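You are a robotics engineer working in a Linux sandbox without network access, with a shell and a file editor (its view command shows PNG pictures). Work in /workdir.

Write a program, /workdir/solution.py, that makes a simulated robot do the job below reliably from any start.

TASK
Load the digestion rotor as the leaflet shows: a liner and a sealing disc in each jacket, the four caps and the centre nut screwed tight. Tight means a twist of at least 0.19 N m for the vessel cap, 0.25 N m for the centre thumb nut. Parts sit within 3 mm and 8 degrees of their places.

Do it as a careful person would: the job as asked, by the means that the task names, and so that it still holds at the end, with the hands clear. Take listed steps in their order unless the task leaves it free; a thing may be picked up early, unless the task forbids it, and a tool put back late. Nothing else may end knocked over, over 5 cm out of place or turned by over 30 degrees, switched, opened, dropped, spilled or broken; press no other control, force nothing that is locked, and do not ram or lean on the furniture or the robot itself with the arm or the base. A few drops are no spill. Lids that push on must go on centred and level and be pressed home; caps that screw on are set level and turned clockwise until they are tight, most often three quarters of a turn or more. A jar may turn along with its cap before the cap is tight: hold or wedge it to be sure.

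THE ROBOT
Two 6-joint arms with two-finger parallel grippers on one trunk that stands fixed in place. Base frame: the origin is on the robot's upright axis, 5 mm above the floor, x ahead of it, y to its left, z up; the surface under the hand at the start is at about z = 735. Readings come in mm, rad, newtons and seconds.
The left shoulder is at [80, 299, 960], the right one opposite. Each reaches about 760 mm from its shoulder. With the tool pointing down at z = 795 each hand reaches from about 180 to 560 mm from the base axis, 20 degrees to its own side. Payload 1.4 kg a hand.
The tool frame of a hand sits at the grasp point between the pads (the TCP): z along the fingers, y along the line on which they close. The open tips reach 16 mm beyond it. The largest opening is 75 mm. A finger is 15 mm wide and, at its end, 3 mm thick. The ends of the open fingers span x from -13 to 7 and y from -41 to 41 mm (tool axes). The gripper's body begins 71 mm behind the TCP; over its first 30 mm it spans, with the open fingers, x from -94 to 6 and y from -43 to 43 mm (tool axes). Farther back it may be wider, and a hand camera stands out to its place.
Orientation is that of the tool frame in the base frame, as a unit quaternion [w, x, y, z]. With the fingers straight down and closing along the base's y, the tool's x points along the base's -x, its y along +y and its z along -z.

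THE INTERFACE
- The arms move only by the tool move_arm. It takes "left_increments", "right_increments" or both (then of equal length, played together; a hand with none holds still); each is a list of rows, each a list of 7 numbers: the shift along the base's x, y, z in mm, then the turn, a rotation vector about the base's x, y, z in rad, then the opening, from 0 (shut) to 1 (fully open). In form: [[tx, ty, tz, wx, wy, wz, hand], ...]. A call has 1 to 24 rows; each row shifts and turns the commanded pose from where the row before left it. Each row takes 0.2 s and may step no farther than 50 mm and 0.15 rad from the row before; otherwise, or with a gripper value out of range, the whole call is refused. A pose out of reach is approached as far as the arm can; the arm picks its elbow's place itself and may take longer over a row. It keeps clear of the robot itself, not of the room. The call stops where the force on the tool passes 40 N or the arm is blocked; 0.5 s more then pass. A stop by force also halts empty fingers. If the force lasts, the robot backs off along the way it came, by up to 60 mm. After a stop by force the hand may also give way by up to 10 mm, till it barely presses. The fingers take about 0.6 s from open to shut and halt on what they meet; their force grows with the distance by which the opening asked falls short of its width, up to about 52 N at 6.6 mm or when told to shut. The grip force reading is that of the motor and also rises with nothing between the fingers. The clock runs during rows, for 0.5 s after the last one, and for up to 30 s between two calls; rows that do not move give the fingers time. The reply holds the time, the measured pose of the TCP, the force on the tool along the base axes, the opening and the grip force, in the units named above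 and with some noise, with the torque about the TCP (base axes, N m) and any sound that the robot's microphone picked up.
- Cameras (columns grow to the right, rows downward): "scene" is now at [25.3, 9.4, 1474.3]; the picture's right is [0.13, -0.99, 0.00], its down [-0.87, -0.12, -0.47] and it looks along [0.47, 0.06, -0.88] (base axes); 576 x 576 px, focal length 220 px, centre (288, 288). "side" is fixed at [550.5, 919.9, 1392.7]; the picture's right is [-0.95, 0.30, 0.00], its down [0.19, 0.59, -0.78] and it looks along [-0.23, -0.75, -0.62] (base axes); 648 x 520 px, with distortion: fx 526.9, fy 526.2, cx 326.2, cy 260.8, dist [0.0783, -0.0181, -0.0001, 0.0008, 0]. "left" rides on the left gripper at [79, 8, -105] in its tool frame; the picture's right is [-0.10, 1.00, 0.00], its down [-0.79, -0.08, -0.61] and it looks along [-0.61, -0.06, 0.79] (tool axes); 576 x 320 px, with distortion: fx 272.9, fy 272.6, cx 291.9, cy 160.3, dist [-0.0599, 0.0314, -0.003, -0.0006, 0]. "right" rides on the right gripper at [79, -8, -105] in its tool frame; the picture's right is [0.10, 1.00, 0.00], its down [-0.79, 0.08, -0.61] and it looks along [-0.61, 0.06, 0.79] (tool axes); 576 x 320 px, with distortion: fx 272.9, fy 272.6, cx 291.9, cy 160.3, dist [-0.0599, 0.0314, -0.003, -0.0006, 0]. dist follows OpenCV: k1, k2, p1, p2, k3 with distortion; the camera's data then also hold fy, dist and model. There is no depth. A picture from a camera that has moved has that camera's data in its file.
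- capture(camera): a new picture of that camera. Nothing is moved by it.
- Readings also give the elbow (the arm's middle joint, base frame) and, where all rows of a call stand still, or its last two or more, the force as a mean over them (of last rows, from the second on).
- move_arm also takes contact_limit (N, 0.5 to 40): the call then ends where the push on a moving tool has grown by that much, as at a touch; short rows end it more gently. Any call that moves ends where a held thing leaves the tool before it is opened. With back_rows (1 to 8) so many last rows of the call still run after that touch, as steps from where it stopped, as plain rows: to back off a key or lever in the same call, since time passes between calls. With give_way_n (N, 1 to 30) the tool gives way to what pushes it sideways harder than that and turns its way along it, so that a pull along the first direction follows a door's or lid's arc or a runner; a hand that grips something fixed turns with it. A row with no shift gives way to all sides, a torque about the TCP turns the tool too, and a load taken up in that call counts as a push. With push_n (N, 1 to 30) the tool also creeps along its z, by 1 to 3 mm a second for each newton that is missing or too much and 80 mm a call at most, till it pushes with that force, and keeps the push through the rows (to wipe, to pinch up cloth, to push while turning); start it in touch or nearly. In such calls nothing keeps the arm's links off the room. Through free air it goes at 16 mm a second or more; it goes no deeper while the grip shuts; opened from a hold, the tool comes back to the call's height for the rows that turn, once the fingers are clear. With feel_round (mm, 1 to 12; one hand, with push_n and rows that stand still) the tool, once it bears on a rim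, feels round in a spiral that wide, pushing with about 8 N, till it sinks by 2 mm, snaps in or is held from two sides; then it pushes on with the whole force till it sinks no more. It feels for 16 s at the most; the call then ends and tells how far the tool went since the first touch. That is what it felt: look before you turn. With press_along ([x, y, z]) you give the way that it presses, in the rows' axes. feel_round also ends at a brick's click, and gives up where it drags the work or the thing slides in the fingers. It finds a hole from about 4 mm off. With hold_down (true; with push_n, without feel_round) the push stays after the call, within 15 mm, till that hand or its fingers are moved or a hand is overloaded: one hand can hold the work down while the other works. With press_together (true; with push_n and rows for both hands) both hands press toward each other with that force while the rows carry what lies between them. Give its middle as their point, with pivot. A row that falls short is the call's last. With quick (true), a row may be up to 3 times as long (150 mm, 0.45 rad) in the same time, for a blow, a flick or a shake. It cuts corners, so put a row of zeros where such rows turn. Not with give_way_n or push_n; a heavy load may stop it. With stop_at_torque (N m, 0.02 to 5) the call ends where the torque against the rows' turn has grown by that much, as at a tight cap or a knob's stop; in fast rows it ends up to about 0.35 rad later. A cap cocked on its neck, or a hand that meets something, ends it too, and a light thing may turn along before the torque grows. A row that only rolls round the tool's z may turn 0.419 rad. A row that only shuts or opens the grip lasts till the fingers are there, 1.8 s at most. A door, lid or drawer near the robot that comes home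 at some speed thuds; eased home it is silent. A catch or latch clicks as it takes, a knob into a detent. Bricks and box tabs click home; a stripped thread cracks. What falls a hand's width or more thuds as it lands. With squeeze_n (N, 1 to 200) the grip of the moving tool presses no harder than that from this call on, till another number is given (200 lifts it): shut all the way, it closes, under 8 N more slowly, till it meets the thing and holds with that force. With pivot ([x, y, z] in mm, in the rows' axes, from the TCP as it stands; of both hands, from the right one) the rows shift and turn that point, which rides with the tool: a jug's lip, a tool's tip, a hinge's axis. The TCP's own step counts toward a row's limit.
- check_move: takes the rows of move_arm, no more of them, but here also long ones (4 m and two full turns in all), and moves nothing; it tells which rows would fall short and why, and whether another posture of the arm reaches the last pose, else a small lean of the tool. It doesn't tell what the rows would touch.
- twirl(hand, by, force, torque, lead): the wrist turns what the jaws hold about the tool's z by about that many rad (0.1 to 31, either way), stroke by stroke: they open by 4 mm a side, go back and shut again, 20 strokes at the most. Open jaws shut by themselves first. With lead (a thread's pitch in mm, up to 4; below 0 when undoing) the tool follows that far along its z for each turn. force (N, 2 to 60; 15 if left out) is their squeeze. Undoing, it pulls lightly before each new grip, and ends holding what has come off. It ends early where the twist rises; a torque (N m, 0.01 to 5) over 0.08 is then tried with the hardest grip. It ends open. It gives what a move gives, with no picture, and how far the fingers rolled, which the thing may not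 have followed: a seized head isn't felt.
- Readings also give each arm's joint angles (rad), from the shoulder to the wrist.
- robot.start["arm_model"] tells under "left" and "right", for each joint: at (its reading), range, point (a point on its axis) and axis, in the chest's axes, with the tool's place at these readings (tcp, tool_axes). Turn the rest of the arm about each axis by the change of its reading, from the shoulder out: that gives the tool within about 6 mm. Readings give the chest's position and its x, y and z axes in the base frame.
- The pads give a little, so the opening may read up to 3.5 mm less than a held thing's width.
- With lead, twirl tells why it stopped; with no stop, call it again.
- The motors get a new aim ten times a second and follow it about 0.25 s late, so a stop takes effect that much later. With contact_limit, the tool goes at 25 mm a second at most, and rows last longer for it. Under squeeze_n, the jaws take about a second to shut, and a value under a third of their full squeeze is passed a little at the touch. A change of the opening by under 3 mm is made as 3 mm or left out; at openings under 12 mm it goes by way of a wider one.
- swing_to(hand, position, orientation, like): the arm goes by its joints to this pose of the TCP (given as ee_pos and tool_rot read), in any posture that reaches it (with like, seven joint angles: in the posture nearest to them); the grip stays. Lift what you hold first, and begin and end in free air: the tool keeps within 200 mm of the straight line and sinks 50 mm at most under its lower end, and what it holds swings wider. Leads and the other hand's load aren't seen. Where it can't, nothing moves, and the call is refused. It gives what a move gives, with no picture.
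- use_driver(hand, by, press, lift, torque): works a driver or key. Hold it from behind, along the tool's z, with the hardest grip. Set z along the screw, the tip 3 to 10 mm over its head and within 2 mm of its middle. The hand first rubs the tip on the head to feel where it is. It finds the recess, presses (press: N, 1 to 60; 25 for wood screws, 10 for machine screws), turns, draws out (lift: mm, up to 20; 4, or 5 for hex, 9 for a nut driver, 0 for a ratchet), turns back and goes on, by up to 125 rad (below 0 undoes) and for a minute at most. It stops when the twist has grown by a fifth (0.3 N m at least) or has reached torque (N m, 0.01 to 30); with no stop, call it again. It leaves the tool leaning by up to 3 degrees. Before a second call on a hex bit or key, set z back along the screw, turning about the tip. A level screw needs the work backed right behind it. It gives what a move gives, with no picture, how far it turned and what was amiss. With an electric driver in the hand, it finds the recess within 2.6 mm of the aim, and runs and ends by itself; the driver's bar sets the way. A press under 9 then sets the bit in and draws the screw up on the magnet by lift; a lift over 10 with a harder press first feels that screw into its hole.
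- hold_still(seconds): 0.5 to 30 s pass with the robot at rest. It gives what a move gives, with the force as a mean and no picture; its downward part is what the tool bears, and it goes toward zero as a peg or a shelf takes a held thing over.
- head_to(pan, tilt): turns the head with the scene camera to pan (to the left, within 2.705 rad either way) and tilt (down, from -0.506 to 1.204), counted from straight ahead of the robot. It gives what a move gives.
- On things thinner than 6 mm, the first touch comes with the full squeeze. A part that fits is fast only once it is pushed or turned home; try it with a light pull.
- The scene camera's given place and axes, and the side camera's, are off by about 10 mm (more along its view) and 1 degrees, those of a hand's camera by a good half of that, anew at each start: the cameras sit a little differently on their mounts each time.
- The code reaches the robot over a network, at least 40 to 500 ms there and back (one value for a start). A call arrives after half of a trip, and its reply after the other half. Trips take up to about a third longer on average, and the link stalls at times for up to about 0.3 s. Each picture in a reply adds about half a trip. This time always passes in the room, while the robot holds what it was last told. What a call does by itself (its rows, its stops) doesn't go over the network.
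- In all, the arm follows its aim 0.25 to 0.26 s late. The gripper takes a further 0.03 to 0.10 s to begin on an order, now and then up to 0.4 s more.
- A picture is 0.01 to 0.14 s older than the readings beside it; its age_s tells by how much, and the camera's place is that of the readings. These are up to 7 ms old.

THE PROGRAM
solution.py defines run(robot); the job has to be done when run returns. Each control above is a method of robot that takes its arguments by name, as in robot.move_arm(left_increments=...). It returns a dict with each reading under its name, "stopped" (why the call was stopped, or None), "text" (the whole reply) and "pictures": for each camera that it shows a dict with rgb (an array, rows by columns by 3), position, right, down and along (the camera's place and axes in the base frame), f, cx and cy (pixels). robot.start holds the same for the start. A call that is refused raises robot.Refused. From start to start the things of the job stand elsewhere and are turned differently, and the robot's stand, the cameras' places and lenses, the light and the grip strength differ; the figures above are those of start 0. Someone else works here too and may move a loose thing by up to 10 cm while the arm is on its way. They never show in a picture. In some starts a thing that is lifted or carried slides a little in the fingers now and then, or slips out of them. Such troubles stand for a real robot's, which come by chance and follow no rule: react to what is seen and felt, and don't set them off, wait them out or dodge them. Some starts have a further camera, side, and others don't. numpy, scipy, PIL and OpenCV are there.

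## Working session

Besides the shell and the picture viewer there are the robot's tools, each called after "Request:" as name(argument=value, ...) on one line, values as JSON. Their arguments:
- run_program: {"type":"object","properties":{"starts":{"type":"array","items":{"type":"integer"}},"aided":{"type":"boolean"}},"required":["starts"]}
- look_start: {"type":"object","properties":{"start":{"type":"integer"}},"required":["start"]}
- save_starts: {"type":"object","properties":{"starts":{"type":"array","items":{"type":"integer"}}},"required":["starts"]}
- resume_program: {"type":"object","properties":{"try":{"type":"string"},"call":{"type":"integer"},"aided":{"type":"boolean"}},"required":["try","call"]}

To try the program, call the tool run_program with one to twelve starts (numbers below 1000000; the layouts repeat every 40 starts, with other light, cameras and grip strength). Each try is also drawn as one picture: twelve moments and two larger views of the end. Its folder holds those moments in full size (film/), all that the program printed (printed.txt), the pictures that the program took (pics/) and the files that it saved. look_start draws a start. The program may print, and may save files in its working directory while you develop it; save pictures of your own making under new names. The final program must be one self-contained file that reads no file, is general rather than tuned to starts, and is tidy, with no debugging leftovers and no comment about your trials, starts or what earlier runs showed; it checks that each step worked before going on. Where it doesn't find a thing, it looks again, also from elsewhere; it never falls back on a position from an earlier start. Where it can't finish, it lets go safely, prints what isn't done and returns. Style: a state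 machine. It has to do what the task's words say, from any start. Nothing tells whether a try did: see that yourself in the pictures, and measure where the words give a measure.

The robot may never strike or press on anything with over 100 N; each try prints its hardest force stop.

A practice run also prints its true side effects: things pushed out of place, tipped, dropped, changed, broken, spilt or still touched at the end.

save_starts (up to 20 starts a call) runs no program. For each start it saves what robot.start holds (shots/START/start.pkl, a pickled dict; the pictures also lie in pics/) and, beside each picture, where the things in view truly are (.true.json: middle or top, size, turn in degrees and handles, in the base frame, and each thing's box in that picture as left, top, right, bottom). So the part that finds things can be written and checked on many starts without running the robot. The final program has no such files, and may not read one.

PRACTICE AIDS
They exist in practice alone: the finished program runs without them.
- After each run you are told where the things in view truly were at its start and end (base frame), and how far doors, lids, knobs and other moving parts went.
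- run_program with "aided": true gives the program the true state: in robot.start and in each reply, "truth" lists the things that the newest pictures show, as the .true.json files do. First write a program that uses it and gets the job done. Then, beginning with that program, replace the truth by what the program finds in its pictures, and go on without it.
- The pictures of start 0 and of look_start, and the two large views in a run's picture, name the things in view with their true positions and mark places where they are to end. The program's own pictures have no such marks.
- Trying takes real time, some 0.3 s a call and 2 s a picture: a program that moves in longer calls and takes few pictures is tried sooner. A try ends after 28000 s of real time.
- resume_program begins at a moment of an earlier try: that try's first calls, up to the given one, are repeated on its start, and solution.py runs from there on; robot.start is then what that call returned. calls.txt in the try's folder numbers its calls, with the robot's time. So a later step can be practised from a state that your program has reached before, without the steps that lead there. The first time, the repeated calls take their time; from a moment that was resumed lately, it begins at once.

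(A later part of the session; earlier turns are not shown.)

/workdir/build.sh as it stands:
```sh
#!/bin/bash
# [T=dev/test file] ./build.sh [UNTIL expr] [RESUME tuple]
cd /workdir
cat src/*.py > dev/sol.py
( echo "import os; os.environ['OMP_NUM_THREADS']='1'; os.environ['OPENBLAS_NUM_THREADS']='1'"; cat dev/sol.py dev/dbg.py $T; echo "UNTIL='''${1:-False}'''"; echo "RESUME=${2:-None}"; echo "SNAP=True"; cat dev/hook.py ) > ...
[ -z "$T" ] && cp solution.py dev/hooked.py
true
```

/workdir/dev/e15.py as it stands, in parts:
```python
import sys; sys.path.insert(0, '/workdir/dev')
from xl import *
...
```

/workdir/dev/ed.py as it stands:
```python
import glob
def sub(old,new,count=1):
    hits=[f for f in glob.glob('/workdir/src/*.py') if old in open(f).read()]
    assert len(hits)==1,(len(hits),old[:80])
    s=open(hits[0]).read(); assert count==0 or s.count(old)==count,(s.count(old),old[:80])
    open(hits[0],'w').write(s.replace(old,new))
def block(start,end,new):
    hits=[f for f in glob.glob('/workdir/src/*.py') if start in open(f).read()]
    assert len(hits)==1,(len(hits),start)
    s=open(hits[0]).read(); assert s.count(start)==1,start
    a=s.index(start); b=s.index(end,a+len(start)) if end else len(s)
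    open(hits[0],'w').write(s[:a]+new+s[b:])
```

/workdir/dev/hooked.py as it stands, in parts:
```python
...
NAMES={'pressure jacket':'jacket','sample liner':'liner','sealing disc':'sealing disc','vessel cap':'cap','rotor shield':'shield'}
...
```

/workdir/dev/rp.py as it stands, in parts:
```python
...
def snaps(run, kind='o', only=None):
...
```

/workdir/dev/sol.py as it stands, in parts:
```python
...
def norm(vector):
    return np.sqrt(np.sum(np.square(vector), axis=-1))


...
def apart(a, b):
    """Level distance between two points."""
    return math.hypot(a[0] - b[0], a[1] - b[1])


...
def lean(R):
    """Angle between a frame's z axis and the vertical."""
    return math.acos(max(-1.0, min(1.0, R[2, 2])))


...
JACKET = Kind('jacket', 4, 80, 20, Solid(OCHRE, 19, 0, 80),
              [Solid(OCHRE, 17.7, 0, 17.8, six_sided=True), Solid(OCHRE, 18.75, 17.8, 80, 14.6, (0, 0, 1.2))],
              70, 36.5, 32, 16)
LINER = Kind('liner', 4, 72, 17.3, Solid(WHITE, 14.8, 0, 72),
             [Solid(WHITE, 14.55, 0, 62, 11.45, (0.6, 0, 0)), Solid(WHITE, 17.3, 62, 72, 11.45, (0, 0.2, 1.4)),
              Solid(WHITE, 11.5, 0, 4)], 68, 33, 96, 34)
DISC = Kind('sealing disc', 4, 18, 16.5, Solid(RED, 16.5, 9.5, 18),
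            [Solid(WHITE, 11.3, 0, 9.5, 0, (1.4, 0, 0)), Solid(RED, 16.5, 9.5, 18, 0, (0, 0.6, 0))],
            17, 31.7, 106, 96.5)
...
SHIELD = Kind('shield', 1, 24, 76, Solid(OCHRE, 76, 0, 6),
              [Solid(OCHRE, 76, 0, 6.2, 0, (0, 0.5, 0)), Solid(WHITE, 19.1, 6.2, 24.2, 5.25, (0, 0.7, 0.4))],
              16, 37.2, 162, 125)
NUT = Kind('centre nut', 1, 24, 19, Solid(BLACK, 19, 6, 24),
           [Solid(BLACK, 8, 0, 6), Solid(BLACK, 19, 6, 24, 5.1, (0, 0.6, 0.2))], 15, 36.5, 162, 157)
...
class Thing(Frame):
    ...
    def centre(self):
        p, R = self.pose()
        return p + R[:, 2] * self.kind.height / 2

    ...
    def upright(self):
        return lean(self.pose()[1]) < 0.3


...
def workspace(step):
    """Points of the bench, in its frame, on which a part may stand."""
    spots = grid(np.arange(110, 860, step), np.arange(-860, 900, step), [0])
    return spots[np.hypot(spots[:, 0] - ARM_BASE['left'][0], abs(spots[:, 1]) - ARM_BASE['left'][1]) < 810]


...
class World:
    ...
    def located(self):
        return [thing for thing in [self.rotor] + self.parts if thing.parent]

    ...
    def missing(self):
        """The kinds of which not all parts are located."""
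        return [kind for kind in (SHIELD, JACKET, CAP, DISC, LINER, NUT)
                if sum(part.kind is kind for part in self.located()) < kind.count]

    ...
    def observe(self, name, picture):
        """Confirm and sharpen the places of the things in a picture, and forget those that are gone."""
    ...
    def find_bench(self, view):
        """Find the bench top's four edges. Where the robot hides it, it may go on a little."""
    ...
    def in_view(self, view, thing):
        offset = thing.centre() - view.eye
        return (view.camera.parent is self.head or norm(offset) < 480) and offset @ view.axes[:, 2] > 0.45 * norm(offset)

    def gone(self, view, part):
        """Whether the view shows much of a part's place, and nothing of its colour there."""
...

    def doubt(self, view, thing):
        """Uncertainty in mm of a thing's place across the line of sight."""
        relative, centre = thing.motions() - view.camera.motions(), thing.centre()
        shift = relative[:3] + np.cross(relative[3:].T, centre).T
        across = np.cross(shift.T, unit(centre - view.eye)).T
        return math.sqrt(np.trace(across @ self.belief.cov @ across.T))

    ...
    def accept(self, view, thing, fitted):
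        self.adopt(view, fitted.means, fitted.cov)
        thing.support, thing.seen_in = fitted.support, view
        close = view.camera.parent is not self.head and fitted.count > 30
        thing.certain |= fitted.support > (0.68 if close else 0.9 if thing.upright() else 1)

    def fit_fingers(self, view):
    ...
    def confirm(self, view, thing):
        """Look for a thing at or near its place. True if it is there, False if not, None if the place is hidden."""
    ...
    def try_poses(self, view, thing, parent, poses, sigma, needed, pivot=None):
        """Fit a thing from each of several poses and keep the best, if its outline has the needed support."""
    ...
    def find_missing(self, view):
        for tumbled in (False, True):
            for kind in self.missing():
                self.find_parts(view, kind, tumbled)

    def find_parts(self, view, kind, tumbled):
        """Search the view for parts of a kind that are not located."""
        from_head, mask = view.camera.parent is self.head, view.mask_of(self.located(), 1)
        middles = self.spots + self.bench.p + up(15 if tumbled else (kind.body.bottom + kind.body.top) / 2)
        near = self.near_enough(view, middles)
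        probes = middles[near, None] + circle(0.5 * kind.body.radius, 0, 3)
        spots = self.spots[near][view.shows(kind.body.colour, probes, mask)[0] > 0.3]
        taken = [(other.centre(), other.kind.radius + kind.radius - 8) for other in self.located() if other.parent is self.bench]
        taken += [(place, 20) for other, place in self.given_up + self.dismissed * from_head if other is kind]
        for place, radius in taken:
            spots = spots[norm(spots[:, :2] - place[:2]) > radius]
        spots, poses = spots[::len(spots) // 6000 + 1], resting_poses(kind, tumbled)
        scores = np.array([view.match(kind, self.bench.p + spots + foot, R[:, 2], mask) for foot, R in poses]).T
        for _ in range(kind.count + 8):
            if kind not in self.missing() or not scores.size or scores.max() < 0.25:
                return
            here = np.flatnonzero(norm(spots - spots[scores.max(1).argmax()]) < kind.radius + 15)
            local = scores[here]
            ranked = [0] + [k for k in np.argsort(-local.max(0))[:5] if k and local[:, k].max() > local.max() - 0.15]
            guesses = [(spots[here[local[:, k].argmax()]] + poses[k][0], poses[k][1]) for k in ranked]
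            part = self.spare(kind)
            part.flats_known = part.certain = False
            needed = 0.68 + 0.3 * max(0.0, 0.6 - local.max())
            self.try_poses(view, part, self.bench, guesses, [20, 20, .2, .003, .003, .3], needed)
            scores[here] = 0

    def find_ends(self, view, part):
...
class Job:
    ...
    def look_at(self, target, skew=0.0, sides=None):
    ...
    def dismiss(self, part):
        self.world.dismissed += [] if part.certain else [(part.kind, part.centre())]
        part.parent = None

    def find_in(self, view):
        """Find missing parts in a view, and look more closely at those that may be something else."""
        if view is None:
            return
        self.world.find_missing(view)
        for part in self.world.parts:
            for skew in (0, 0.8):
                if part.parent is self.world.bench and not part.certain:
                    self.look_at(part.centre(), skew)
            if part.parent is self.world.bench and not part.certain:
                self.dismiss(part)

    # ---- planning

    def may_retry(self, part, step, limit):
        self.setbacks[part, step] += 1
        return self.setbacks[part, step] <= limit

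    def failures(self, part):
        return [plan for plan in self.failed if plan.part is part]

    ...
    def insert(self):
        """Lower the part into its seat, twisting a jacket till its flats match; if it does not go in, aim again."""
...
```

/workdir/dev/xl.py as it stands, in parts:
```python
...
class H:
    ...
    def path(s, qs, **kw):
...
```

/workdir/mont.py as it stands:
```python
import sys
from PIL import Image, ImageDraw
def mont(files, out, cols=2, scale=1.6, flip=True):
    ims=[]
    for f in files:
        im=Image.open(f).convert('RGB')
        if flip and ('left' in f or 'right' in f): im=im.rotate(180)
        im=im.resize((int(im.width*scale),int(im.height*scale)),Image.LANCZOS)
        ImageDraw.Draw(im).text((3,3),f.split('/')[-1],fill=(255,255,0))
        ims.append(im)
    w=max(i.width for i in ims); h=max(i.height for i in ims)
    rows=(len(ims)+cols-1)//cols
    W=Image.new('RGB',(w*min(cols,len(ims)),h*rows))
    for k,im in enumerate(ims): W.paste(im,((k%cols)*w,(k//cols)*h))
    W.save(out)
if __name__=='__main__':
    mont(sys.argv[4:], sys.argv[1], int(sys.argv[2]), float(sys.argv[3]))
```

View /workdir/v/a.png

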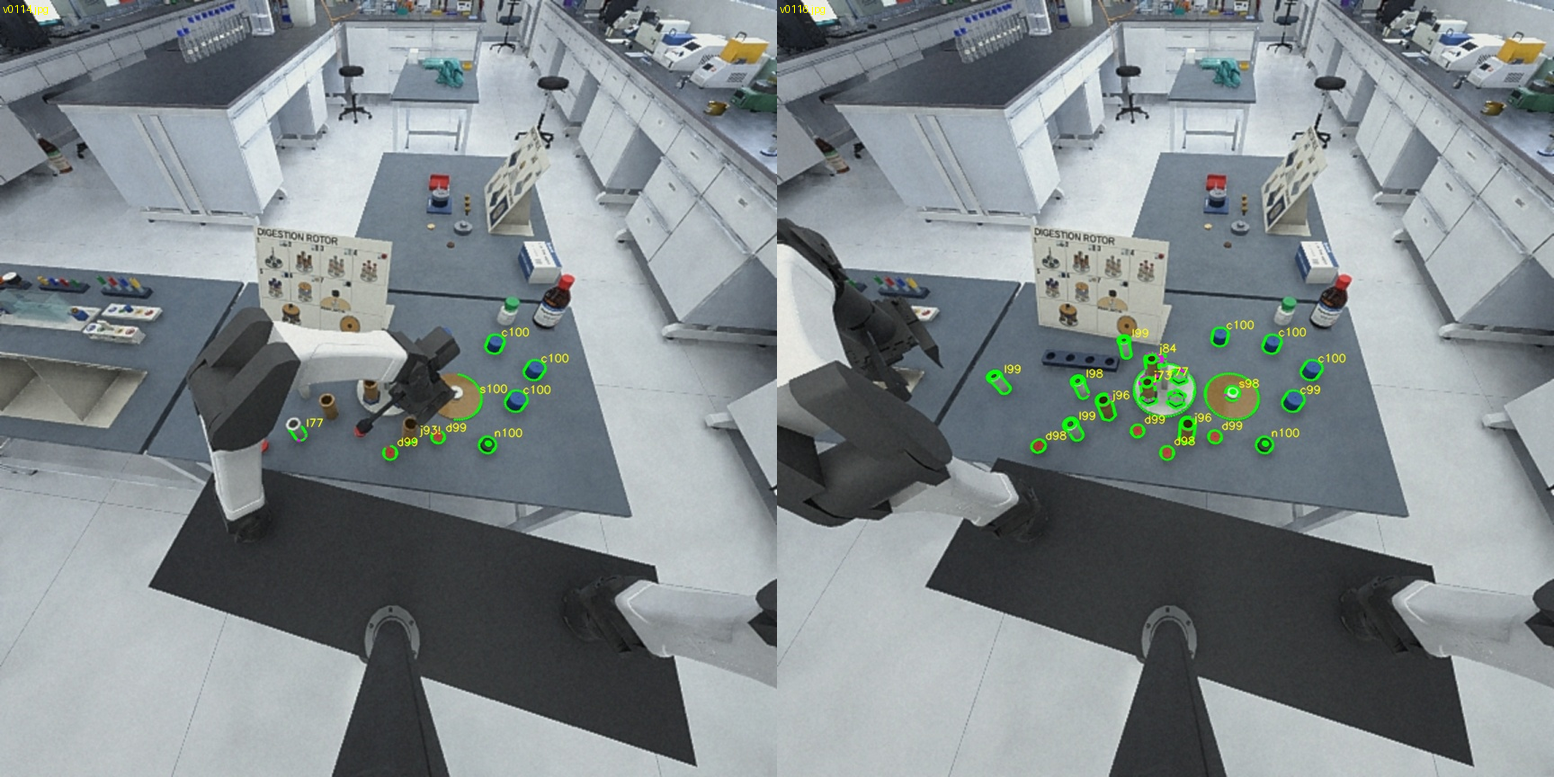

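```bash
cd /workdir; sed -n 5p runs/029_start84/out.txt | grep -o "centre nut.*"; grep -n "found.*nut\[" runs/027_start84/out.txt | grep -o "^[0-9]*\|centre nut\[[^m]*"; grep "== .*approach centre" runs/027_start84/out.txt;  sed -n 17,40p runs/029_start84/out.txt | grep -v "move" | cut -c1-200; grep -n "== .*\(insp\|appr\)\|found" runs/029_start3/out.txt | cut -c1-250; python mont.py v/a.png 2 0.8 runs/029_start84/v0003.jpg runs/029_start84/v0030.jpg runs/029_start84/v0067.jpg
```

```text
centre nut[ 224. -248.   19.] s1.00 lean90 missing [] cpu0.7
5
centre nut[ 822. -584.   -0.] s0.86 lean0 
37
centre nut[ 206. -251.   -0.] s0.81 lean0 
== #821 t1202 w1883 approach centre nut 17 [ 205.4 -251.   741.2] right cost 2.0 tilt -0.20 yaw -0.65 
== #840 t1238 w1931 approach centre nut 17 [265.3  -1.5 741.2] right cost 1.0 tilt 0.40 yaw 1.18 
== #14 t36 w26 search
   #16 look scene cpu0.3 bench 733.4 rotor [447.7  -6.1] -1.720 r93 s96 j96 j97 j96 j91 c99 c100 c100 c100 d100 d100 d100 d100 l99 l99 l98 l99 n93
      found missing [] cpu0.0
   #19 look left cpu0.2 bench 734.9 rotor [447.4  -6.2] -1.719 s97 c98 d100 d100 !n[ 223. -250.]
   #21 look left cpu0.1 bench 734.8 rotor [447.5  -6.3] -1.719 s97 c99 d100 d100 !n[ 223. -250.]
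   #24 look scene cpu0.3 bench 734.6 rotor [447.8  -6.4] -1.719 r93 s97 j96 j97 j96 j92 c99 c100 c100 c100 d99 d100 d100 d100 l99 l99 l96 l99
      found centre nut[ 808. -588.   -0.] s0.86 lean0 missing [] cpu0.1
   #26 look right cpu0.1 bench 734.5 rotor [447.8  -6.5] -1.719 !n[ 809. -588.]
   #28 look right cpu0.1 bench 734.5 rotor [447.9  -6.5] -1.719 !n[ 809. -588.]
   #30 look scene cpu0.3 bench 734.3 rotor [448.1  -6.6] -1.719 r93 s97 j96 j98 j96 j93 c98 c100 c100 c100 d99 d100 d100 d100 l99 l99 l97 l99
      found centre nut[189. 475.  19.] s0.92 lean90 missing [] cpu0.2
   #32 look left cpu0.1 bench 733.0 rotor [449.5  -7.6] -1.720 j97 j99 !n[190. 474.] GONE n
   #34 look left cpu0.0 bench 733.0 rotor [449.5  -7.6] -1.720
5:      found shield[509. -55.   0.] s0.99 lean0 jacket[330. 418.  -0.] s0.96 lean0 jacket[379. 486.  -0.] s0.92 lean0 jacket[352. 449.  -0.] s0.80 lean0 jacket[438. 287.  -0.] s0.94 lean0 cap[ 520. -223.   -0.] s1.00 lean0 cap[ 643. -275.   -0.] s1.
20:      found missing [] cpu0.0
25:== #19 t45 w36 inspect jacket 2 [387.5 482.  741.1] left cost 0.0 tilt 0.40 yaw 0.52 
30:== #21 t50 w41 approach jacket 2 [387.  482.1 742. ] left cost 0.1 tilt 0.40 yaw 0.65 
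72:== #44 t81 w74 inspect jacket 4 [440.6 280.  743.1] left cost 0.0 tilt 0.30 yaw 0.00 
77:== #46 t86 w78 approach jacket 4 [440.8 279.7 743.1] left cost 0.1 tilt 0.30 yaw 0.26 
131:== #73 t116 w109 inspect jacket 3 [335.6 411.5 742.8] left cost 4.7 tilt 0.30 yaw 0.00 
144:== #79 t128 w120 approach jacket 3 [336.2 410.9 742.4] left cost 4.4 tilt 0.30 yaw 0.26 
210:      found jacket[373. 272.  -0.] s0.94 lean0 cap[712.   7.  -0.] s1.00 lean0 missing [] cpu0.1
214:== #117 t179 w178 inspect jacket 3 [354.9  46.1 742.4] left cost 1.1 tilt 0.30 yaw -1.44 
219:== #119 t187 w184 approach jacket 3 [354.8  45.7 742.5] left cost 1.2 tilt 0.30 yaw -1.18 
270:== #146 t219 w224 inspect jacket 1 [373.5 271.2 742.4] left cost 1.4 tilt 0.40 yaw -0.92 
275:== #148 t224 w228 approach jacket 1 [373.6 270.5 742.5] left cost 1.5 tilt 0.20 yaw -1.05 
```

```bash
cd /workdir; cat > /tmp/e3.py <<'E'
import sys; sys.path.insert(0,'/workdir/dev')
from ed import *
block("    def find_in(self, view):","    # ---- planning",'''    def find_in(self, view):
        """Find missing parts in a view, and look more closely at those that may be something else."""
        world = self.world
        world.find_missing(view)
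        for part, place in [(part, part.centre()) for part in world.parts if part.parent is world.bench]:
            for skew in (0, 0.8):
                view = None if part.certain else self.look_at(place, skew)
                if not part.certain:
                    self.dismiss(part)
                    world.find_missing(view)

''')
sub("""        for tumbled in (False, True):
            for kind in self.missing():
""","""        for tumbled in (False, True) if view else ():
            for kind in self.missing():
""")
sub("""        thing.certain |= fitted.support > (0.68 if close else 0.9 if thing.upright() else 1)
""","""        thing.certain |= fitted.support > (0.68 if close else 0.9) + (0 if thing.upright() else 0.1)
""")
sub("""            self.try_poses(view, part, self.bench, guesses, [20, 20, .2, .003, .003, .3], needed)
            scores[here] = 0
""","""            if self.try_poses(view, part, self.bench, guesses, [20, 20, .2, .003, .003, .3], needed) and not self.doubled(part):
                return True
            scores[here], part.parent = 0, None
        return False
""")
sub("""        for _ in range(kind.count + 8):
            if kind not in self.missing() or not scores.size or scores.max() < 0.25:
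                return
""","""        for _ in range(8):
            if not scores.size or scores.max() < 0.25:
                break
""")
sub("""    def find_parts(self, view, kind, tumbled):
        \"\"\"Search the view for parts of a kind that are not located.\"\"\"
""","""    def find_part(self, view, kind, tumbled):
        \"\"\"Search the view for one more part of a kind.\"\"\"
""")
sub("""                self.find_parts(view, kind, tumbled)
""","""                while kind in self.missing() and self.find_part(view, kind, tumbled):
                    pass
""")
sub("""            if part.parent in (self.bench, rotor, view.camera.parent) and self.in_view(view, part) and \\
                    self.confirm(view, part) is False:
                if part.parent is self.bench and self.gone(view, part):
                    part.parent = None
""","""            if part.parent in (self.bench, rotor, view.camera.parent) and self.in_view(view, part):
                there = self.confirm(view, part)
                if part.parent is self.bench and (there is False and self.gone(view, part) or self.doubled(part)):
                    part.parent = None
""")
sub("""    def doubt(self, view, thing):
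""","""    def doubled(self, part):
        return any(other is not part and other.kind is part.kind and norm(other.centre() - part.centre()) < part.kind.radius
                   for other in self.located())

    def doubt(self, view, thing):
""")
E
python /tmp/e3.py; ./build.sh "spy.n>2200"; cd dev; cat > h1.py <<'E'
from rp import *
import time
for run in sorted(sum((glob.glob('/workdir/runs/'+a) for a in sys.argv[1:]),[])):
    for n,j,e in snaps(run.split('/')[-1],'o'):
        if e[0]=='scene': break
    W=j.world; W.spots=workspace(2.7); W.given_up=[]; v=W.observe(e[0],e[1]); W.find_bench(v); t0=time.time(); W.find_missing(v)
    tr=[u for u in e[4] or [] if u['name'] in NAMES]
    bad=[(t.kind.name[:3],*t.centre()[:2].round(),round(t.support,2),t.certain) for t in W.parts if t.parent and t.kind in (JACKET,LINER,DISC,SHIELD) and not any(NAMES[u['name']]==t.kind.name and apart(u['centre'],t.centre())<25 for u in tr)]
    print(run[-8:],'%.1fs'%(time.time()-t0),'missing',[k.name for k in W.missing()],'uncertain',[t.kind.name[:3] for t in W.parts if t.parent and not t.certain],'false',bad)
E
python h1.py '022*' '027*' '029_start3' | sed 's/np.float64//g'
```

```text
_start41 1.0s missing [] uncertain ['jac'] false []
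_start42 1.1s missing [] uncertain ['jac'] false [('jac', (443.0), (304.0), 0.92, True), ('jac', (745.0), (323.0), 0.89, False), ('jac', (430.0), (102.0), 0.91, True), ('sea', (378.0), (179.0), 1.0, True), ('lin', (674.0), (-84.0), 1.0, True), ('lin', (470.0), (401.0), 1.0, True), ('lin', (522.0), (217.0), 1.0, True), ('lin', (367.0), (90.0), 1.0, True)]
_start43 1.2s missing [] uncertain [] false []
_start44 1.1s missing [] uncertain ['jac', 'lin'] false []
_start45 1.0s missing [] uncertain ['jac'] false [('jac', (534.0), (482.0), 0.92, True), ('lin', (557.0), (286.0), 0.98, True)]
_start49 1.3s missing ['sealing disc'] uncertain ['cen'] false []
_start54 1.0s missing [] uncertain ['jac', 'jac', 'jac'] false [('jac', (406.0), (308.0), 0.99, True), ('jac', (612.0), (187.0), 0.88, False), ('jac', (215.0), (467.0), 0.7, False), ('sea', (348.0), (388.0), 1.0, True), ('sea', (590.0), (254.0), 1.0, True), ('lin', (316.0), (562.0), 0.99, True), ('lin', (543.0), (560.0), 0.99, True), ('lin', (356.0), (489.0), 1.0, True), ('lin', (554.0), (474.0), 0.97, True)]
_start61 1.1s missing ['sealing disc'] uncertain [] false []
start101 1.1s missing ['sealing disc'] uncertain ['jac'] false []
start116 1.0s missing [] uncertain ['jac', 'lin'] false [('lin', (580.0), (740.0), 1.0, True)]
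_start54 1.0s missing [] uncertain ['jac', 'jac', 'jac'] false [('jac', (406.0), (308.0), 0.99, True), ('jac', (612.0), (187.0), 0.89, False), ('jac', (215.0), (466.0), 0.71, False), ('sea', (348.0), (388.0), 1.0, True), ('sea', (590.0), (253.0), 1.0, True), ('lin', (316.0), (561.0), 0.99, True), ('lin', (543.0), (560.0), 0.99, True), ('lin', (356.0), (489.0), 1.0, True), ('lin', (554.0), (473.0), 0.97, True)]
_start84 1.0s missing [] uncertain [] false []
_start88 0.9s missing [] uncertain [] false []
_start89 1.2s missing ['sealing disc'] uncertain ['jac', 'cen'] false []
_start91 0.8s missing [] uncertain [] false []
_start97 1.7s missing ['sealing disc'] uncertain ['jac', 'lin'] false [('lin', (842.0), (-305.0), 0.89, False)]
9_start3 1.1s missing [] uncertain [] false []
```

```bash
cd /workdir/dev; cat > /tmp/h2.py <<'E'
import sys; sys.path.insert(0,'/workdir/dev')
from rp import *
for run in ('027_start84','029_start84'):
    for n,j,e in snaps(run,'o'):
        if e[0]=='scene': break
    W=j.world; W.spots=workspace(2.7); W.given_up=[]; v=W.observe(e[0],e[1]); W.find_bench(v); W.find_missing(v)
    print([(t.p,t.support,t.certain,lean(t.R)) for t in W.parts if t.kind is NUT])
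E
python /tmp/h2.py
```

```text
[(array([ 207.2, -247.8,    0. ]), 1.0, True, 1.0012881806013327e-05)]
[(array([ 206.9, -248.1,    0. ]), 1.0, True, 1.0326300432589365e-05)]
```

Request:
run_program(starts=[88,89,116,97,84,123,125,126,130,132], aided=true)

```text
start 88: the program ran to its end; ended at 620 s after 346 calls; force stops 0; side effects: none; picture: runs/030_start88/film.png
truly, at the start (base frame, mm): pressure jacket middle [347.0, 135.0, 782.0], turned -33.0 degrees; sample liner middle [652.0, 400.0, 778.0], turned -144.0 degrees; sealing disc middle [461.0, 112.0, 751.0], turned -130.0 degrees; pressure jacket middle [559.0, 176.0, 782.0], turned -6.0 degrees; sample liner middle [471.0, 354.0, 778.0], turned 22.0 degrees; sealing disc middle [370.0, -38.0, 751.0], turned 49.0 degrees; pressure jacket middle [543.0, 415.0, 782.0], turned 155.0 degrees; sample liner middle [493.0, 209.0, 778.0], turned -97.0 degrees; sealing disc middle [718.0, -20.0, 751.0], turned -170.0 degrees; pressure jacket middle [534.0, 341.0, 782.0], turned 173.0 degrees; sample liner middle [558.0, 94.0, 778.0], turned -169.0 degrees; sealing disc middle [370.0, 226.0, 751.0], turned 177.0 degrees; rotor shield middle [744.0, -241.0, 754.0], turned 21.0 degrees; vessel cap middle [560.0, -341.0, 761.0], turned -49.0 degrees; vessel cap middle [541.0, -552.0, 761.0], turned -128.0 degrees; vessel cap middle [396.0, -335.0, 761.0], turned 160.0 degrees
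truly, at the end (base frame, mm): pressure jacket middle [502.0, -92.0, 798.0], turned -33.0 degrees; sample liner middle [502.0, -92.0, 812.0], turned 171.0 degrees; sealing disc middle [503.0, -92.0, 848.0], turned -152.0 degrees; pressure jacket middle [584.0, -18.0, 798.0], turned -33.0 degrees; sample liner middle [506.0, -15.0, 812.0], turned -24.0 degrees; sealing disc middle [506.0, -15.0, 848.0], turned 64.0 degrees; pressure jacket middle [581.0, -95.0, 798.0], turned 147.0 degrees; sample liner middle [584.0, -17.0, 812.0], turned -143.0 degrees; sealing disc middle [718.0, -20.0, 751.0], turned -170.0 degrees; pressure jacket middle [506.0, -15.0, 798.0], turned 147.0 degrees; sample liner middle [581.0, -95.0, 812.0], turned -154.0 degrees; sealing disc middle [581.0, -95.0, 848.0], turned 169.0 degrees; rotor shield middle [744.0, -241.0, 754.0], turned 21.0 degrees; vessel cap middle [560.0, -341.0, 761.0], turned -49.0 degrees; vessel cap middle [541.0, -552.0, 761.0], turned -128.0 degrees; vessel cap middle [396.0, -335.0, 761.0], turned 160.0 degrees
t605 w663 n346 [4, 4, 3, 0, 0, 0] 0 survey1 search7 choose19 inspec3 approa12 grasp12 carry11 align11 insert11 releas11 check11 set_do1 finish1 report1

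start 89: the program ran to its end; ended at 1835 s after 1039 calls; force stops 0; side effects: none; picture: runs/030_start89/film.png
truly, at the start (base frame, mm): pressure jacket middle [268.0, -118.0, 780.0], turned 82.0 degrees; sample liner middle [427.0, 164.0, 776.0], turned -45.0 degrees; sealing disc middle [272.0, 146.0, 749.0], turned 133.0 degrees; pressure jacket middle [246.0, 313.0, 780.0], turned -81.0 degrees; sample liner middle [593.0, 450.0, 776.0], turned 72.0 degrees; sealing disc middle [259.0, -197.0, 749.0], turned -72.0 degrees; pressure jacket middle [390.0, 363.0, 780.0], turned -159.0 degrees; sample liner middle [578.0, 152.0, 776.0], turned -77.0 degrees; sealing disc middle [195.0, -20.0, 749.0], turned -103.0 degrees; pressure jacket middle [583.0, 358.0, 780.0], turned -144.0 degrees; sample liner middle [338.0, 185.0, 776.0], turned -2.0 degrees; sealing disc middle [270.0, -261.0, 749.0], turned 120.0 degrees; rotor shield middle [630.0, -178.0, 752.0], turned 98.0 degrees; vessel cap middle [381.0, -171.0, 759.0], turned -71.0 degrees; vessel cap middle [474.0, -408.0, 759.0], turned -71.0 degrees; vessel cap middle [560.0, -28.0, 759.0], turned 160.0 degrees
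truly, at the end (base frame, mm): pressure jacket middle [374.0, -20.0, 796.0], turned 84.0 degrees; sample liner middle [379.0, 57.0, 810.0], turned -66.0 degrees; sealing disc middle [452.0, -26.0, 846.0], turned 149.0 degrees; pressure jacket middle [452.0, -26.0, 796.0], turned -156.0 degrees; sample liner middle [458.0, 53.0, 810.0], turned 115.0 degrees; sealing disc middle [379.0, 57.0, 846.0], turned -34.0 degrees; pressure jacket middle [379.0, 57.0, 796.0], turned 145.0 degrees; sample liner middle [374.0, -20.0, 810.0], turned -52.0 degrees; sealing disc middle [458.0, 53.0, 846.0], turned -49.0 degrees; pressure jacket middle [457.0, 52.0, 796.0], turned 84.0 degrees; sample liner middle [452.0, -26.0, 810.0], turned -15.0 degrees; sealing disc middle [374.0, -20.0, 846.0], turned 103.0 degrees; rotor shield middle [416.0, 16.0, 877.0], turned 91.0 degrees; vessel cap middle [379.0, 57.0, 844.0], turned -41.0 degrees; vessel cap middle [374.0, -20.0, 844.0], turned -20.0 degrees; vessel cap middle [452.0, -26.0, 844.0], turned 121.0 degrees
ne 2235, in find_missing
    cv2.imwrite('v%04d.jpg' % spy.n, overlay(_G, W, v, 1.5)[..., ::-1])
                                     ~~~~~~~^^^^^^^^^^^^^^^
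  File "solution.py", line 2184, in overlay
    im=cv2.resize(np.clip(view.rgb,0,255).astype(np.uint8),None,fx=sc,fy=sc,interpolation=cv2.INTER_CUBIC)
                          ^^^^^^^^
AttributeError: 'NoneType' object has no attribute 'rgb'

t1835 w2361 n1039 [4, 4, 4, 4, 1, 0] 4 survey1 search10 choose54 inspec4 approa44 grasp41 carry17 align17 insert17 releas17 check17 recove1 drag1 set_do1 screw4

start 116: the program ran to its end; ended at 1032 s after 590 calls; force stops 0; side effects: none; picture: runs/030_start116/film.png
truly, at the start (base frame, mm): pressure jacket middle [263.0, 627.0, 779.0], turned 2.0 degrees; sample liner middle [606.0, 389.0, 775.0], turned -174.0 degrees; sealing disc middle [254.0, 290.0, 748.0], turned -121.0 degrees; pressure jacket middle [320.0, 405.0, 779.0], turned -156.0 degrees; sample liner middle [596.0, 463.0, 775.0], turned 22.0 degrees; sealing disc middle [291.0, 507.0, 748.0], turned 131.0 degrees; pressure jacket middle [355.0, 520.0, 779.0], turned 168.0 degrees; sample liner middle [564.0, 718.0, 775.0], turned -160.0 degrees; sealing disc middle [415.0, 362.0, 748.0], turned -63.0 degrees; pressure jacket middle [316.0, 302.0, 779.0], turned -151.0 degrees; sample liner middle [225.0, 461.0, 775.0], turned -56.0 degrees; sealing disc middle [340.0, 199.0, 748.0], turned 38.0 degrees; rotor shield middle [543.0, 6.0, 751.0], turned 103.0 degrees; vessel cap middle [769.0, -43.0, 758.0], turned -68.0 degrees; vessel cap middle [314.0, 116.0, 758.0], turned 65.0 degrees; vessel cap middle [371.0, 19.0, 758.0], turned -138.0 degrees
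truly, at the end (base frame, mm): pressure jacket middle [527.0, 268.0, 795.0], turned -19.0 degrees; sample liner middle [451.0, 253.0, 809.0], turned 151.0 degrees; sealing disc middle [527.0, 268.0, 845.0], turned -40.0 degrees; pressure jacket middle [542.0, 192.0, 795.0], turned 159.0 degrees; sample liner middle [466.0, 177.0, 809.0], turned 50.0 degrees; sealing disc middle [451.0, 254.0, 845.0], turned 48.0 degrees; pressure jacket middle [451.0, 254.0, 795.0], turned 99.0 degrees; sample liner middle [527.0, 268.0, 809.0], turned 154.0 degrees; sealing disc middle [466.0, 177.0, 845.0], turned -94.0 degrees; pressure jacket middle [466.0, 177.0, 795.0], turned -81.0 degrees; sample liner middle [542.0, 192.0, 809.0], turned -111.0 degrees; sealing disc middle [541.0, 192.0, 845.0], turned 44.0 degrees; rotor shield middle [543.0, 6.0, 751.0], turned 103.0 degrees; vessel cap middle [769.0, -43.0, 758.0], turned -68.0 degrees; vessel cap middle [451.0, 254.0, 843.0], turned 84.0 degrees; vessel cap middle [542.0, 192.0, 843.0], turned -103.0 degrees
t1016 w1421 n590 [4, 4, 4, 3, 0, 0] 3 survey1 search8 choose28 inspec4 approa20 grasp16 carry15 align15 insert15 releas15 check15 set_do1 screw3 finish1 report1

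start 97: the program ran to its end; ended at 1404 s after 796 calls; force stops 0; side effects: none; picture: runs/030_start97/film.png
truly, at the start (base frame, mm): pressure jacket middle [228.0, 206.0, 779.0], turned -48.0 degrees; sample liner middle [503.0, 506.0, 775.0], turned -160.0 degrees; sealing disc middle [218.0, 491.0, 748.0], turned -113.0 degrees; pressure jacket middle [200.0, 332.0, 779.0], turned -143.0 degrees; sample liner middle [542.0, 399.0, 775.0], turned -146.0 degrees; sealing disc middle [300.0, 38.0, 748.0], turned 13.0 degrees; pressure jacket middle [379.0, 600.0, 779.0], turned -103.0 degrees; sample liner middle [211.0, 368.0, 755.0], turned -88.0 degrees; sealing disc middle [275.0, 130.0, 748.0], turned 89.0 degrees; pressure jacket middle [278.0, 625.0, 779.0], turned -63.0 degrees; sample liner middle [274.0, 402.0, 775.0], turned 159.0 degrees; sealing disc middle [181.0, 271.0, 748.0], turned 7.0 degrees; rotor shield middle [484.0, -79.0, 751.0], turned -167.0 degrees; vessel cap middle [334.0, -103.0, 758.0], turned -133.0 degrees; vessel cap middle [380.0, -368.0, 758.0], turned 137.0 degrees; vessel cap middle [497.0, -242.0, 758.0], turned -81.0 degrees
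truly, at the end (base frame, mm): pressure jacket middle [449.0, 190.0, 795.0], turned -26.0 degrees; sample liner middle [458.0, 113.0, 809.0], turned 142.0 degrees; sealing disc middle [371.0, 181.0, 845.0], turned 120.0 degrees; pressure jacket middle [381.0, 104.0, 795.0], turned -26.0 degrees; sample liner middle [371.0, 181.0, 809.0], turned -169.0 degrees; sealing disc middle [381.0, 103.0, 845.0], turned 6.0 degrees; pressure jacket middle [458.0, 113.0, 795.0], turned -146.0 degrees; sample liner middle [381.0, 104.0, 809.0], turned -64.0 degrees; sealing disc middle [458.0, 113.0, 845.0], turned 130.0 degrees; pressure jacket middle [372.0, 181.0, 795.0], turned -146.0 degrees; sample liner middle [449.0, 190.0, 809.0], turned 153.0 degrees; sealing disc middle [449.0, 190.0, 845.0], turned 72.0 degrees; rotor shield middle [414.0, 147.0, 876.0], turned -114.0 degrees; vessel cap middle [458.0, 113.0, 843.0], turned -106.0 degrees; vessel cap middle [381.0, 104.0, 844.0], turned -159.0 degrees; vessel cap middle [372.0, 181.0, 843.0], turned -77.0 degrees
t1404 w2021 n796 [4, 4, 4, 4, 1, 1] 5 survey1 search2 choose22 inspec5 approa20 grasp20 carry19 align19 insert19 releas18 check18 set_do2 screw5 finish1 report1

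start 84: the program ran to its end; ended at 1417 s after 889 calls; force stops 0; side effects: none; picture: runs/030_start84/film.png
truly, at the start (base frame, mm): pressure jacket middle [303.0, 433.0, 779.0], turned 6.0 degrees; sample liner middle [522.0, 442.0, 775.0], turned -99.0 degrees; sealing disc middle [458.0, 168.0, 748.0], turned -117.0 degrees; pressure jacket middle [417.0, 413.0, 779.0], turned 76.0 degrees; sample liner middle [342.0, 265.0, 775.0], turned -74.0 degrees; sealing disc middle [399.0, 226.0, 748.0], turned 78.0 degrees; pressure jacket middle [273.0, 238.0, 779.0], turned -72.0 degrees; sample liner middle [299.0, 333.0, 775.0], turned -150.0 degrees; sealing disc middle [385.0, -189.0, 748.0], turned 31.0 degrees; pressure jacket middle [619.0, 225.0, 779.0], turned -70.0 degrees; sample liner middle [609.0, 63.0, 775.0], turned -89.0 degrees; sealing disc middle [267.0, -294.0, 748.0], turned -2.0 degrees; rotor shield middle [513.0, -255.0, 751.0], turned -173.0 degrees; vessel cap middle [539.0, -409.0, 758.0], turned -165.0 degrees; vessel cap middle [300.0, -162.0, 758.0], turned -166.0 degrees; vessel cap middle [428.0, -457.0, 758.0], turned -91.0 degrees
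truly, at the end (base frame, mm): pressure jacket middle [493.0, 35.0, 795.0], turned -39.0 degrees; sample liner middle [416.0, 46.0, 809.0], turned -166.0 degrees; sealing disc middle [483.0, -43.0, 845.0], turned -132.0 degrees; pressure jacket middle [416.0, 46.0, 795.0], turned 20.0 degrees; sample liner middle [405.0, -32.0, 809.0], turned -56.0 degrees; sealing disc middle [416.0, 45.0, 845.0], turned 48.0 degrees; pressure jacket middle [405.0, -31.0, 795.0], turned -99.0 degrees; sample liner middle [493.0, 35.0, 809.0], turned 174.0 degrees; sealing disc middle [406.0, -32.0, 845.0], turned 41.0 degrees; pressure jacket middle [482.0, -42.0, 795.0], turned 141.0 degrees; sample liner middle [483.0, -42.0, 809.0], turned 162.0 degrees; sealing disc middle [493.0, 35.0, 845.0], turned -25.0 degrees; rotor shield middle [449.0, 2.0, 876.0], turned -98.0 degrees; vessel cap middle [493.0, 35.0, 844.0], turned -91.0 degrees; vessel cap middle [482.0, -42.0, 844.0], turned -67.0 degrees; vessel cap middle [416.0, 46.0, 844.0], turned 29.0 degrees
t1417 w2143 n889 [4, 4, 4, 4, 1, 1] 5 survey1 search1 choose23 inspec3 approa22 grasp21 carry19 align24 insert23 releas18 check18 set_do3 screw5 finish1 report1

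start 123: the program ran to its end; ended at 1504 s after 776 calls; force stops 0; side effects: none; picture: runs/030_start123/film.png
truly, at the start (base frame, mm): pressure jacket middle [383.0, 478.0, 787.0], turned -60.0 degrees; sample liner middle [584.0, 286.0, 783.0], turned 92.0 degrees; sealing disc middle [236.0, 412.0, 756.0], turned 82.0 degrees; pressure jacket middle [438.0, 280.0, 787.0], turned 20.0 degrees; sample liner middle [291.0, 330.0, 783.0], turned -148.0 degrees; sealing disc middle [295.0, 85.0, 756.0], turned -42.0 degrees; pressure jacket middle [333.0, 409.0, 787.0], turned -82.0 degrees; sample liner middle [378.0, 594.0, 783.0], turned 75.0 degrees; sealing disc middle [365.0, -25.0, 756.0], turned -130.0 degrees; pressure jacket middle [371.0, 271.0, 787.0], turned -114.0 degrees; sample liner middle [415.0, 363.0, 783.0], turned 126.0 degrees; sealing disc middle [336.0, 175.0, 756.0], turned -165.0 degrees; rotor shield middle [509.0, -54.0, 759.0], turned -86.0 degrees; vessel cap middle [712.0, 11.0, 766.0], turned 148.0 degrees; vessel cap middle [717.0, -152.0, 766.0], turned 43.0 degrees; vessel cap middle [641.0, -271.0, 766.0], turned 124.0 degrees
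truly, at the end (base frame, mm): pressure jacket middle [440.0, 173.0, 803.0], turned -146.0 degrees; sample liner middle [526.0, 104.0, 817.0], turned 51.0 degrees; sealing disc middle [449.0, 96.0, 853.0], turned -84.0 degrees; pressure jacket middle [526.0, 104.0, 803.0], turned -25.0 degrees; sample liner middle [518.0, 181.0, 817.0], turned -136.0 degrees; sealing disc middle [518.0, 181.0, 853.0], turned 24.0 degrees; pressure jacket middle [518.0, 181.0, 803.0], turned -85.0 degrees; sample liner middle [440.0, 173.0, 817.0], turned -9.0 degrees; sealing disc middle [441.0, 173.0, 853.0], turned -115.0 degrees; pressure jacket middle [449.0, 96.0, 803.0], turned -85.0 degrees; sample liner middle [449.0, 96.0, 817.0], turned 155.0 degrees; sealing disc middle [526.0, 104.0, 853.0], turned 172.0 degrees; rotor shield middle [483.0, 138.0, 884.0], turned -41.0 degrees; vessel cap middle [518.0, 181.0, 851.0], turned -176.0 degrees; vessel cap middle [526.0, 104.0, 851.0], turned 110.0 degrees; vessel cap middle [440.0, 173.0, 851.0], turned 168.0 degrees
t1504 w2132 n776 [4, 4, 4, 4, 1, 1] 5 survey1 search1 choose20 inspec4 approa19 grasp19 carry18 align18 insert18 releas18 check18 screw5 set_do1 finish1 report1

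start 125: the program ran to its end; ended at 1291 s after 836 calls; force stops 0; side effects: none; picture: runs/030_start125/film.png
truly, at the start (base frame, mm): pressure jacket middle [292.0, 35.0, 789.0], turned 139.0 degrees; sample liner middle [206.0, 245.0, 785.0], turned -140.0 degrees; sealing disc middle [258.0, -149.0, 758.0], turned -46.0 degrees; pressure jacket middle [379.0, 322.0, 789.0], turned 56.0 degrees; sample liner middle [337.0, 388.0, 785.0], turned 25.0 degrees; sealing disc middle [556.0, 119.0, 758.0], turned 21.0 degrees; pressure jacket middle [407.0, 506.0, 789.0], turned 121.0 degrees; sample liner middle [539.0, 268.0, 785.0], turned -74.0 degrees; sealing disc middle [350.0, -201.0, 758.0], turned -87.0 degrees; pressure jacket middle [517.0, 460.0, 789.0], turned -152.0 degrees; sample liner middle [307.0, 280.0, 785.0], turned 19.0 degrees; sealing disc middle [286.0, 136.0, 758.0], turned 47.0 degrees; rotor shield middle [488.0, -180.0, 761.0], turned 28.0 degrees; vessel cap middle [321.0, -273.0, 768.0], turned 95.0 degrees; vessel cap middle [495.0, -382.0, 768.0], turned 81.0 degrees; vessel cap middle [654.0, -10.0, 768.0], turned 155.0 degrees
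truly, at the end (base frame, mm): pressure jacket middle [473.0, 80.0, 805.0], turned -144.0 degrees; sample liner middle [473.0, 79.0, 819.0], turned -65.0 degrees; sealing disc middle [395.0, 69.0, 855.0], turned -8.0 degrees; pressure jacket middle [406.0, -8.0, 805.0], turned -25.0 degrees; sample liner middle [396.0, 69.0, 819.0], turned -25.0 degrees; sealing disc middle [484.0, 3.0, 855.0], turned 1.0 degrees; pressure jacket middle [396.0, 69.0, 805.0], turned 36.0 degrees; sample liner middle [407.0, -8.0, 819.0], turned 173.0 degrees; sealing disc middle [473.0, 80.0, 855.0], turned -91.0 degrees; pressure jacket middle [483.0, 3.0, 805.0], turned -144.0 degrees; sample liner middle [483.0, 2.0, 819.0], turned -30.0 degrees; sealing disc middle [407.0, -8.0, 855.0], turned 34.0 degrees; rotor shield middle [440.0, 36.0, 886.0], turned 27.0 degrees; vessel cap middle [396.0, 69.0, 854.0], turned 124.0 degrees; vessel cap middle [406.0, -8.0, 853.0], turned 124.0 degrees; vessel cap middle [473.0, 80.0, 854.0], turned -155.0 degrees
t1290 w2031 n836 [4, 4, 4, 4, 1, 1] 5 survey1 search1 choose20 inspec3 approa19 grasp19 carry18 align18 insert18 releas18 check18 set_do1 screw5 finish1 report1

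start 126: the program ran to its end; ended at 1612 s after 938 calls; force stops 0; side effects: none; picture: runs/030_start126/film.png
truly, at the start (base frame, mm): pressure jacket middle [317.0, 331.0, 778.0], turned -42.0 degrees; sample liner middle [459.0, 244.0, 774.0], turned -148.0 degrees; sealing disc middle [322.0, 172.0, 747.0], turned -5.0 degrees; pressure jacket middle [415.0, 316.0, 778.0], turned 105.0 degrees; sample liner middle [312.0, 418.0, 774.0], turned 177.0 degrees; sealing disc middle [311.0, -37.0, 747.0], turned -32.0 degrees; pressure jacket middle [605.0, 125.0, 778.0], turned 139.0 degrees; sample liner middle [617.0, 210.0, 774.0], turned 118.0 degrees; sealing disc middle [304.0, 269.0, 747.0], turned 101.0 degrees; pressure jacket middle [491.0, 329.0, 778.0], turned -24.0 degrees; sample liner middle [242.0, 152.0, 774.0], turned -177.0 degrees; sealing disc middle [284.0, 27.0, 747.0], turned 62.0 degrees; rotor shield middle [535.0, -362.0, 750.0], turned 85.0 degrees; vessel cap middle [367.0, -312.0, 757.0], turned 35.0 degrees; vessel cap middle [357.0, -560.0, 757.0], turned 83.0 degrees; vessel cap middle [628.0, -88.0, 757.0], turned -63.0 degrees
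truly, at the end (base frame, mm): pressure jacket middle [404.0, -3.0, 794.0], turned -100.0 degrees; sample liner middle [481.0, -13.0, 808.0], turned 157.0 degrees; sealing disc middle [481.0, -13.0, 844.0], turned -55.0 degrees; pressure jacket middle [471.0, -90.0, 794.0], turned 81.0 degrees; sample liner middle [404.0, -3.0, 808.0], turned 104.0 degrees; sealing disc middle [403.0, -3.0, 844.0], turned -64.0 degrees; pressure jacket middle [481.0, -13.0, 794.0], turned 80.0 degrees; sample liner middle [470.0, -90.0, 808.0], turned 21.0 degrees; sealing disc middle [470.0, -90.0, 844.0], turned 106.0 degrees; pressure jacket middle [393.0, -80.0, 794.0], turned -40.0 degrees; sample liner middle [394.0, -81.0, 808.0], turned 149.0 degrees; sealing disc middle [394.0, -81.0, 844.0], turned 38.0 degrees; rotor shield middle [437.0, -47.0, 874.0], turned 85.0 degrees; vessel cap middle [393.0, -80.0, 842.0], turned 75.0 degrees; vessel cap middle [481.0, -13.0, 842.0], turned -175.0 degrees; vessel cap middle [471.0, -90.0, 842.0], turned -108.0 degrees
t1612 w2192 n938 [4, 4, 4, 4, 1, 1] 5 survey1 search4 choose36 inspec5 approa31 grasp26 carry19 align18 insert18 releas18 check18 recove8 set_do5 drag1 screw5 finish1 report1

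start 130: the program ran to its end; ended at 1426 s after 789 calls; force stops 0; side effects: none; picture: runs/030_start130/film.png
truly, at the start (base frame, mm): pressure jacket middle [581.0, 488.0, 770.0], turned 159.0 degrees; sample liner middle [633.0, 301.0, 766.0], turned -140.0 degrees; sealing disc middle [235.0, -53.0, 739.0], turned -88.0 degrees; pressure jacket middle [501.0, 395.0, 770.0], turned 123.0 degrees; sample liner middle [620.0, 180.0, 766.0], turned -157.0 degrees; sealing disc middle [256.0, 20.0, 739.0], turned 94.0 degrees; pressure jacket middle [303.0, 396.0, 770.0], turned 122.0 degrees; sample liner middle [430.0, 289.0, 766.0], turned 62.0 degrees; sealing disc middle [263.0, 123.0, 739.0], turned 170.0 degrees; pressure jacket middle [559.0, 48.0, 770.0], turned 65.0 degrees; sample liner middle [442.0, 462.0, 766.0], turned -33.0 degrees; sealing disc middle [218.0, -157.0, 739.0], turned 139.0 degrees; rotor shield middle [364.0, -150.0, 742.0], turned -2.0 degrees; vessel cap middle [239.0, -365.0, 749.0], turned 5.0 degrees; vessel cap middle [505.0, -356.0, 749.0], turned -146.0 degrees; vessel cap middle [569.0, -88.0, 749.0], turned -66.0 degrees
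truly, at the end (base frame, mm): pressure jacket middle [472.0, 74.0, 786.0], turned -166.0 degrees; sample liner middle [379.0, 16.0, 800.0], turned -124.0 degrees; sealing disc middle [454.0, -1.0, 836.0], turned -39.0 degrees; pressure jacket middle [454.0, -2.0, 786.0], turned 76.0 degrees; sample liner middle [472.0, 74.0, 800.0], turned 180.0 degrees; sealing disc middle [379.0, 17.0, 836.0], turned 78.0 degrees; pressure jacket middle [396.0, 92.0, 786.0], turned 15.0 degrees; sample liner middle [397.0, 92.0, 800.0], turned 4.0 degrees; sealing disc middle [397.0, 93.0, 836.0], turned -169.0 degrees; pressure jacket middle [379.0, 17.0, 786.0], turned 135.0 degrees; sample liner middle [454.0, -2.0, 800.0], turned -93.0 degrees; sealing disc middle [472.0, 74.0, 836.0], turned -168.0 degrees; rotor shield middle [425.0, 45.0, 867.0], turned 35.0 degrees; vessel cap middle [454.0, -2.0, 834.0], turned -33.0 degrees; vessel cap middle [396.0, 92.0, 834.0], turned -49.0 degrees; vessel cap middle [472.0, 74.0, 834.0], turned -46.0 degrees
t1426 w2104 n789 [4, 4, 4, 4, 1, 1] 5 survey1 search3 choose22 inspec4 approa19 grasp18 carry18 align18 insert18 releas18 check18 screw5 finish1 report1

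start 132: the program ran to its end; ended at 1321 s after 754 calls; force stops 0; side effects: none; picture: runs/030_start132/film.png
truly, at the start (base frame, mm): pressure jacket middle [350.0, 49.0, 776.0], turned 173.0 degrees; sample liner middle [435.0, 294.0, 772.0], turned -144.0 degrees; sealing disc middle [325.0, 135.0, 745.0], turned 45.0 degrees; pressure jacket middle [337.0, 241.0, 776.0], turned 8.0 degrees; sample liner middle [430.0, 397.0, 772.0], turned 44.0 degrees; sealing disc middle [242.0, 183.0, 745.0], turned 33.0 degrees; pressure jacket middle [304.0, 410.0, 776.0], turned 148.0 degrees; sample liner middle [240.0, 305.0, 772.0], turned 106.0 degrees; sealing disc middle [294.0, -32.0, 745.0], turned 7.0 degrees; pressure jacket middle [435.0, 602.0, 776.0], turned 43.0 degrees; sample liner middle [592.0, 288.0, 772.0], turned 41.0 degrees; sealing disc middle [267.0, 44.0, 745.0], turned 29.0 degrees; rotor shield middle [550.0, -103.0, 748.0], turned -81.0 degrees; vessel cap middle [402.0, -165.0, 755.0], turned 73.0 degrees; vessel cap middle [475.0, -426.0, 755.0], turned -23.0 degrees; vessel cap middle [592.0, -230.0, 755.0], turned 5.0 degrees
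truly, at the end (base frame, mm): pressure jacket middle [449.0, 48.0, 792.0], turned 156.0 degrees; sample liner middle [526.0, 60.0, 806.0], turned -166.0 degrees; sealing disc middle [526.0, 60.0, 842.0], turned 61.0 degrees; pressure jacket middle [526.0, 60.0, 792.0], turned -23.0 degrees; sample liner middle [437.0, 125.0, 806.0], turned -2.0 degrees; sealing disc middle [449.0, 48.0, 842.0], turned -6.0 degrees; pressure jacket middle [514.0, 137.0, 792.0], turned 156.0 degrees; sample liner middle [514.0, 137.0, 806.0], turned 149.0 degrees; sealing disc middle [437.0, 124.0, 842.0], turned 28.0 degrees; pressure jacket middle [437.0, 125.0, 792.0], turned -22.0 degrees; sample liner middle [449.0, 48.0, 806.0], turned 60.0 degrees; sealing disc middle [514.0, 137.0, 842.0], turned 90.0 degrees; rotor shield middle [482.0, 93.0, 872.0], turned -89.0 degrees; vessel cap middle [437.0, 125.0, 840.0], turned 111.0 degrees; vessel cap middle [514.0, 137.0, 840.0], turned 26.0 degrees; vessel cap middle [449.0, 48.0, 840.0], turned 48.0 degrees
t1321 w1965 n754 [4, 4, 4, 4, 1, 1] 5 survey1 search2 choose21 inspec4 approa19 grasp18 carry18 align18 insert18 releas18 check18 screw5 finish1 report1
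```

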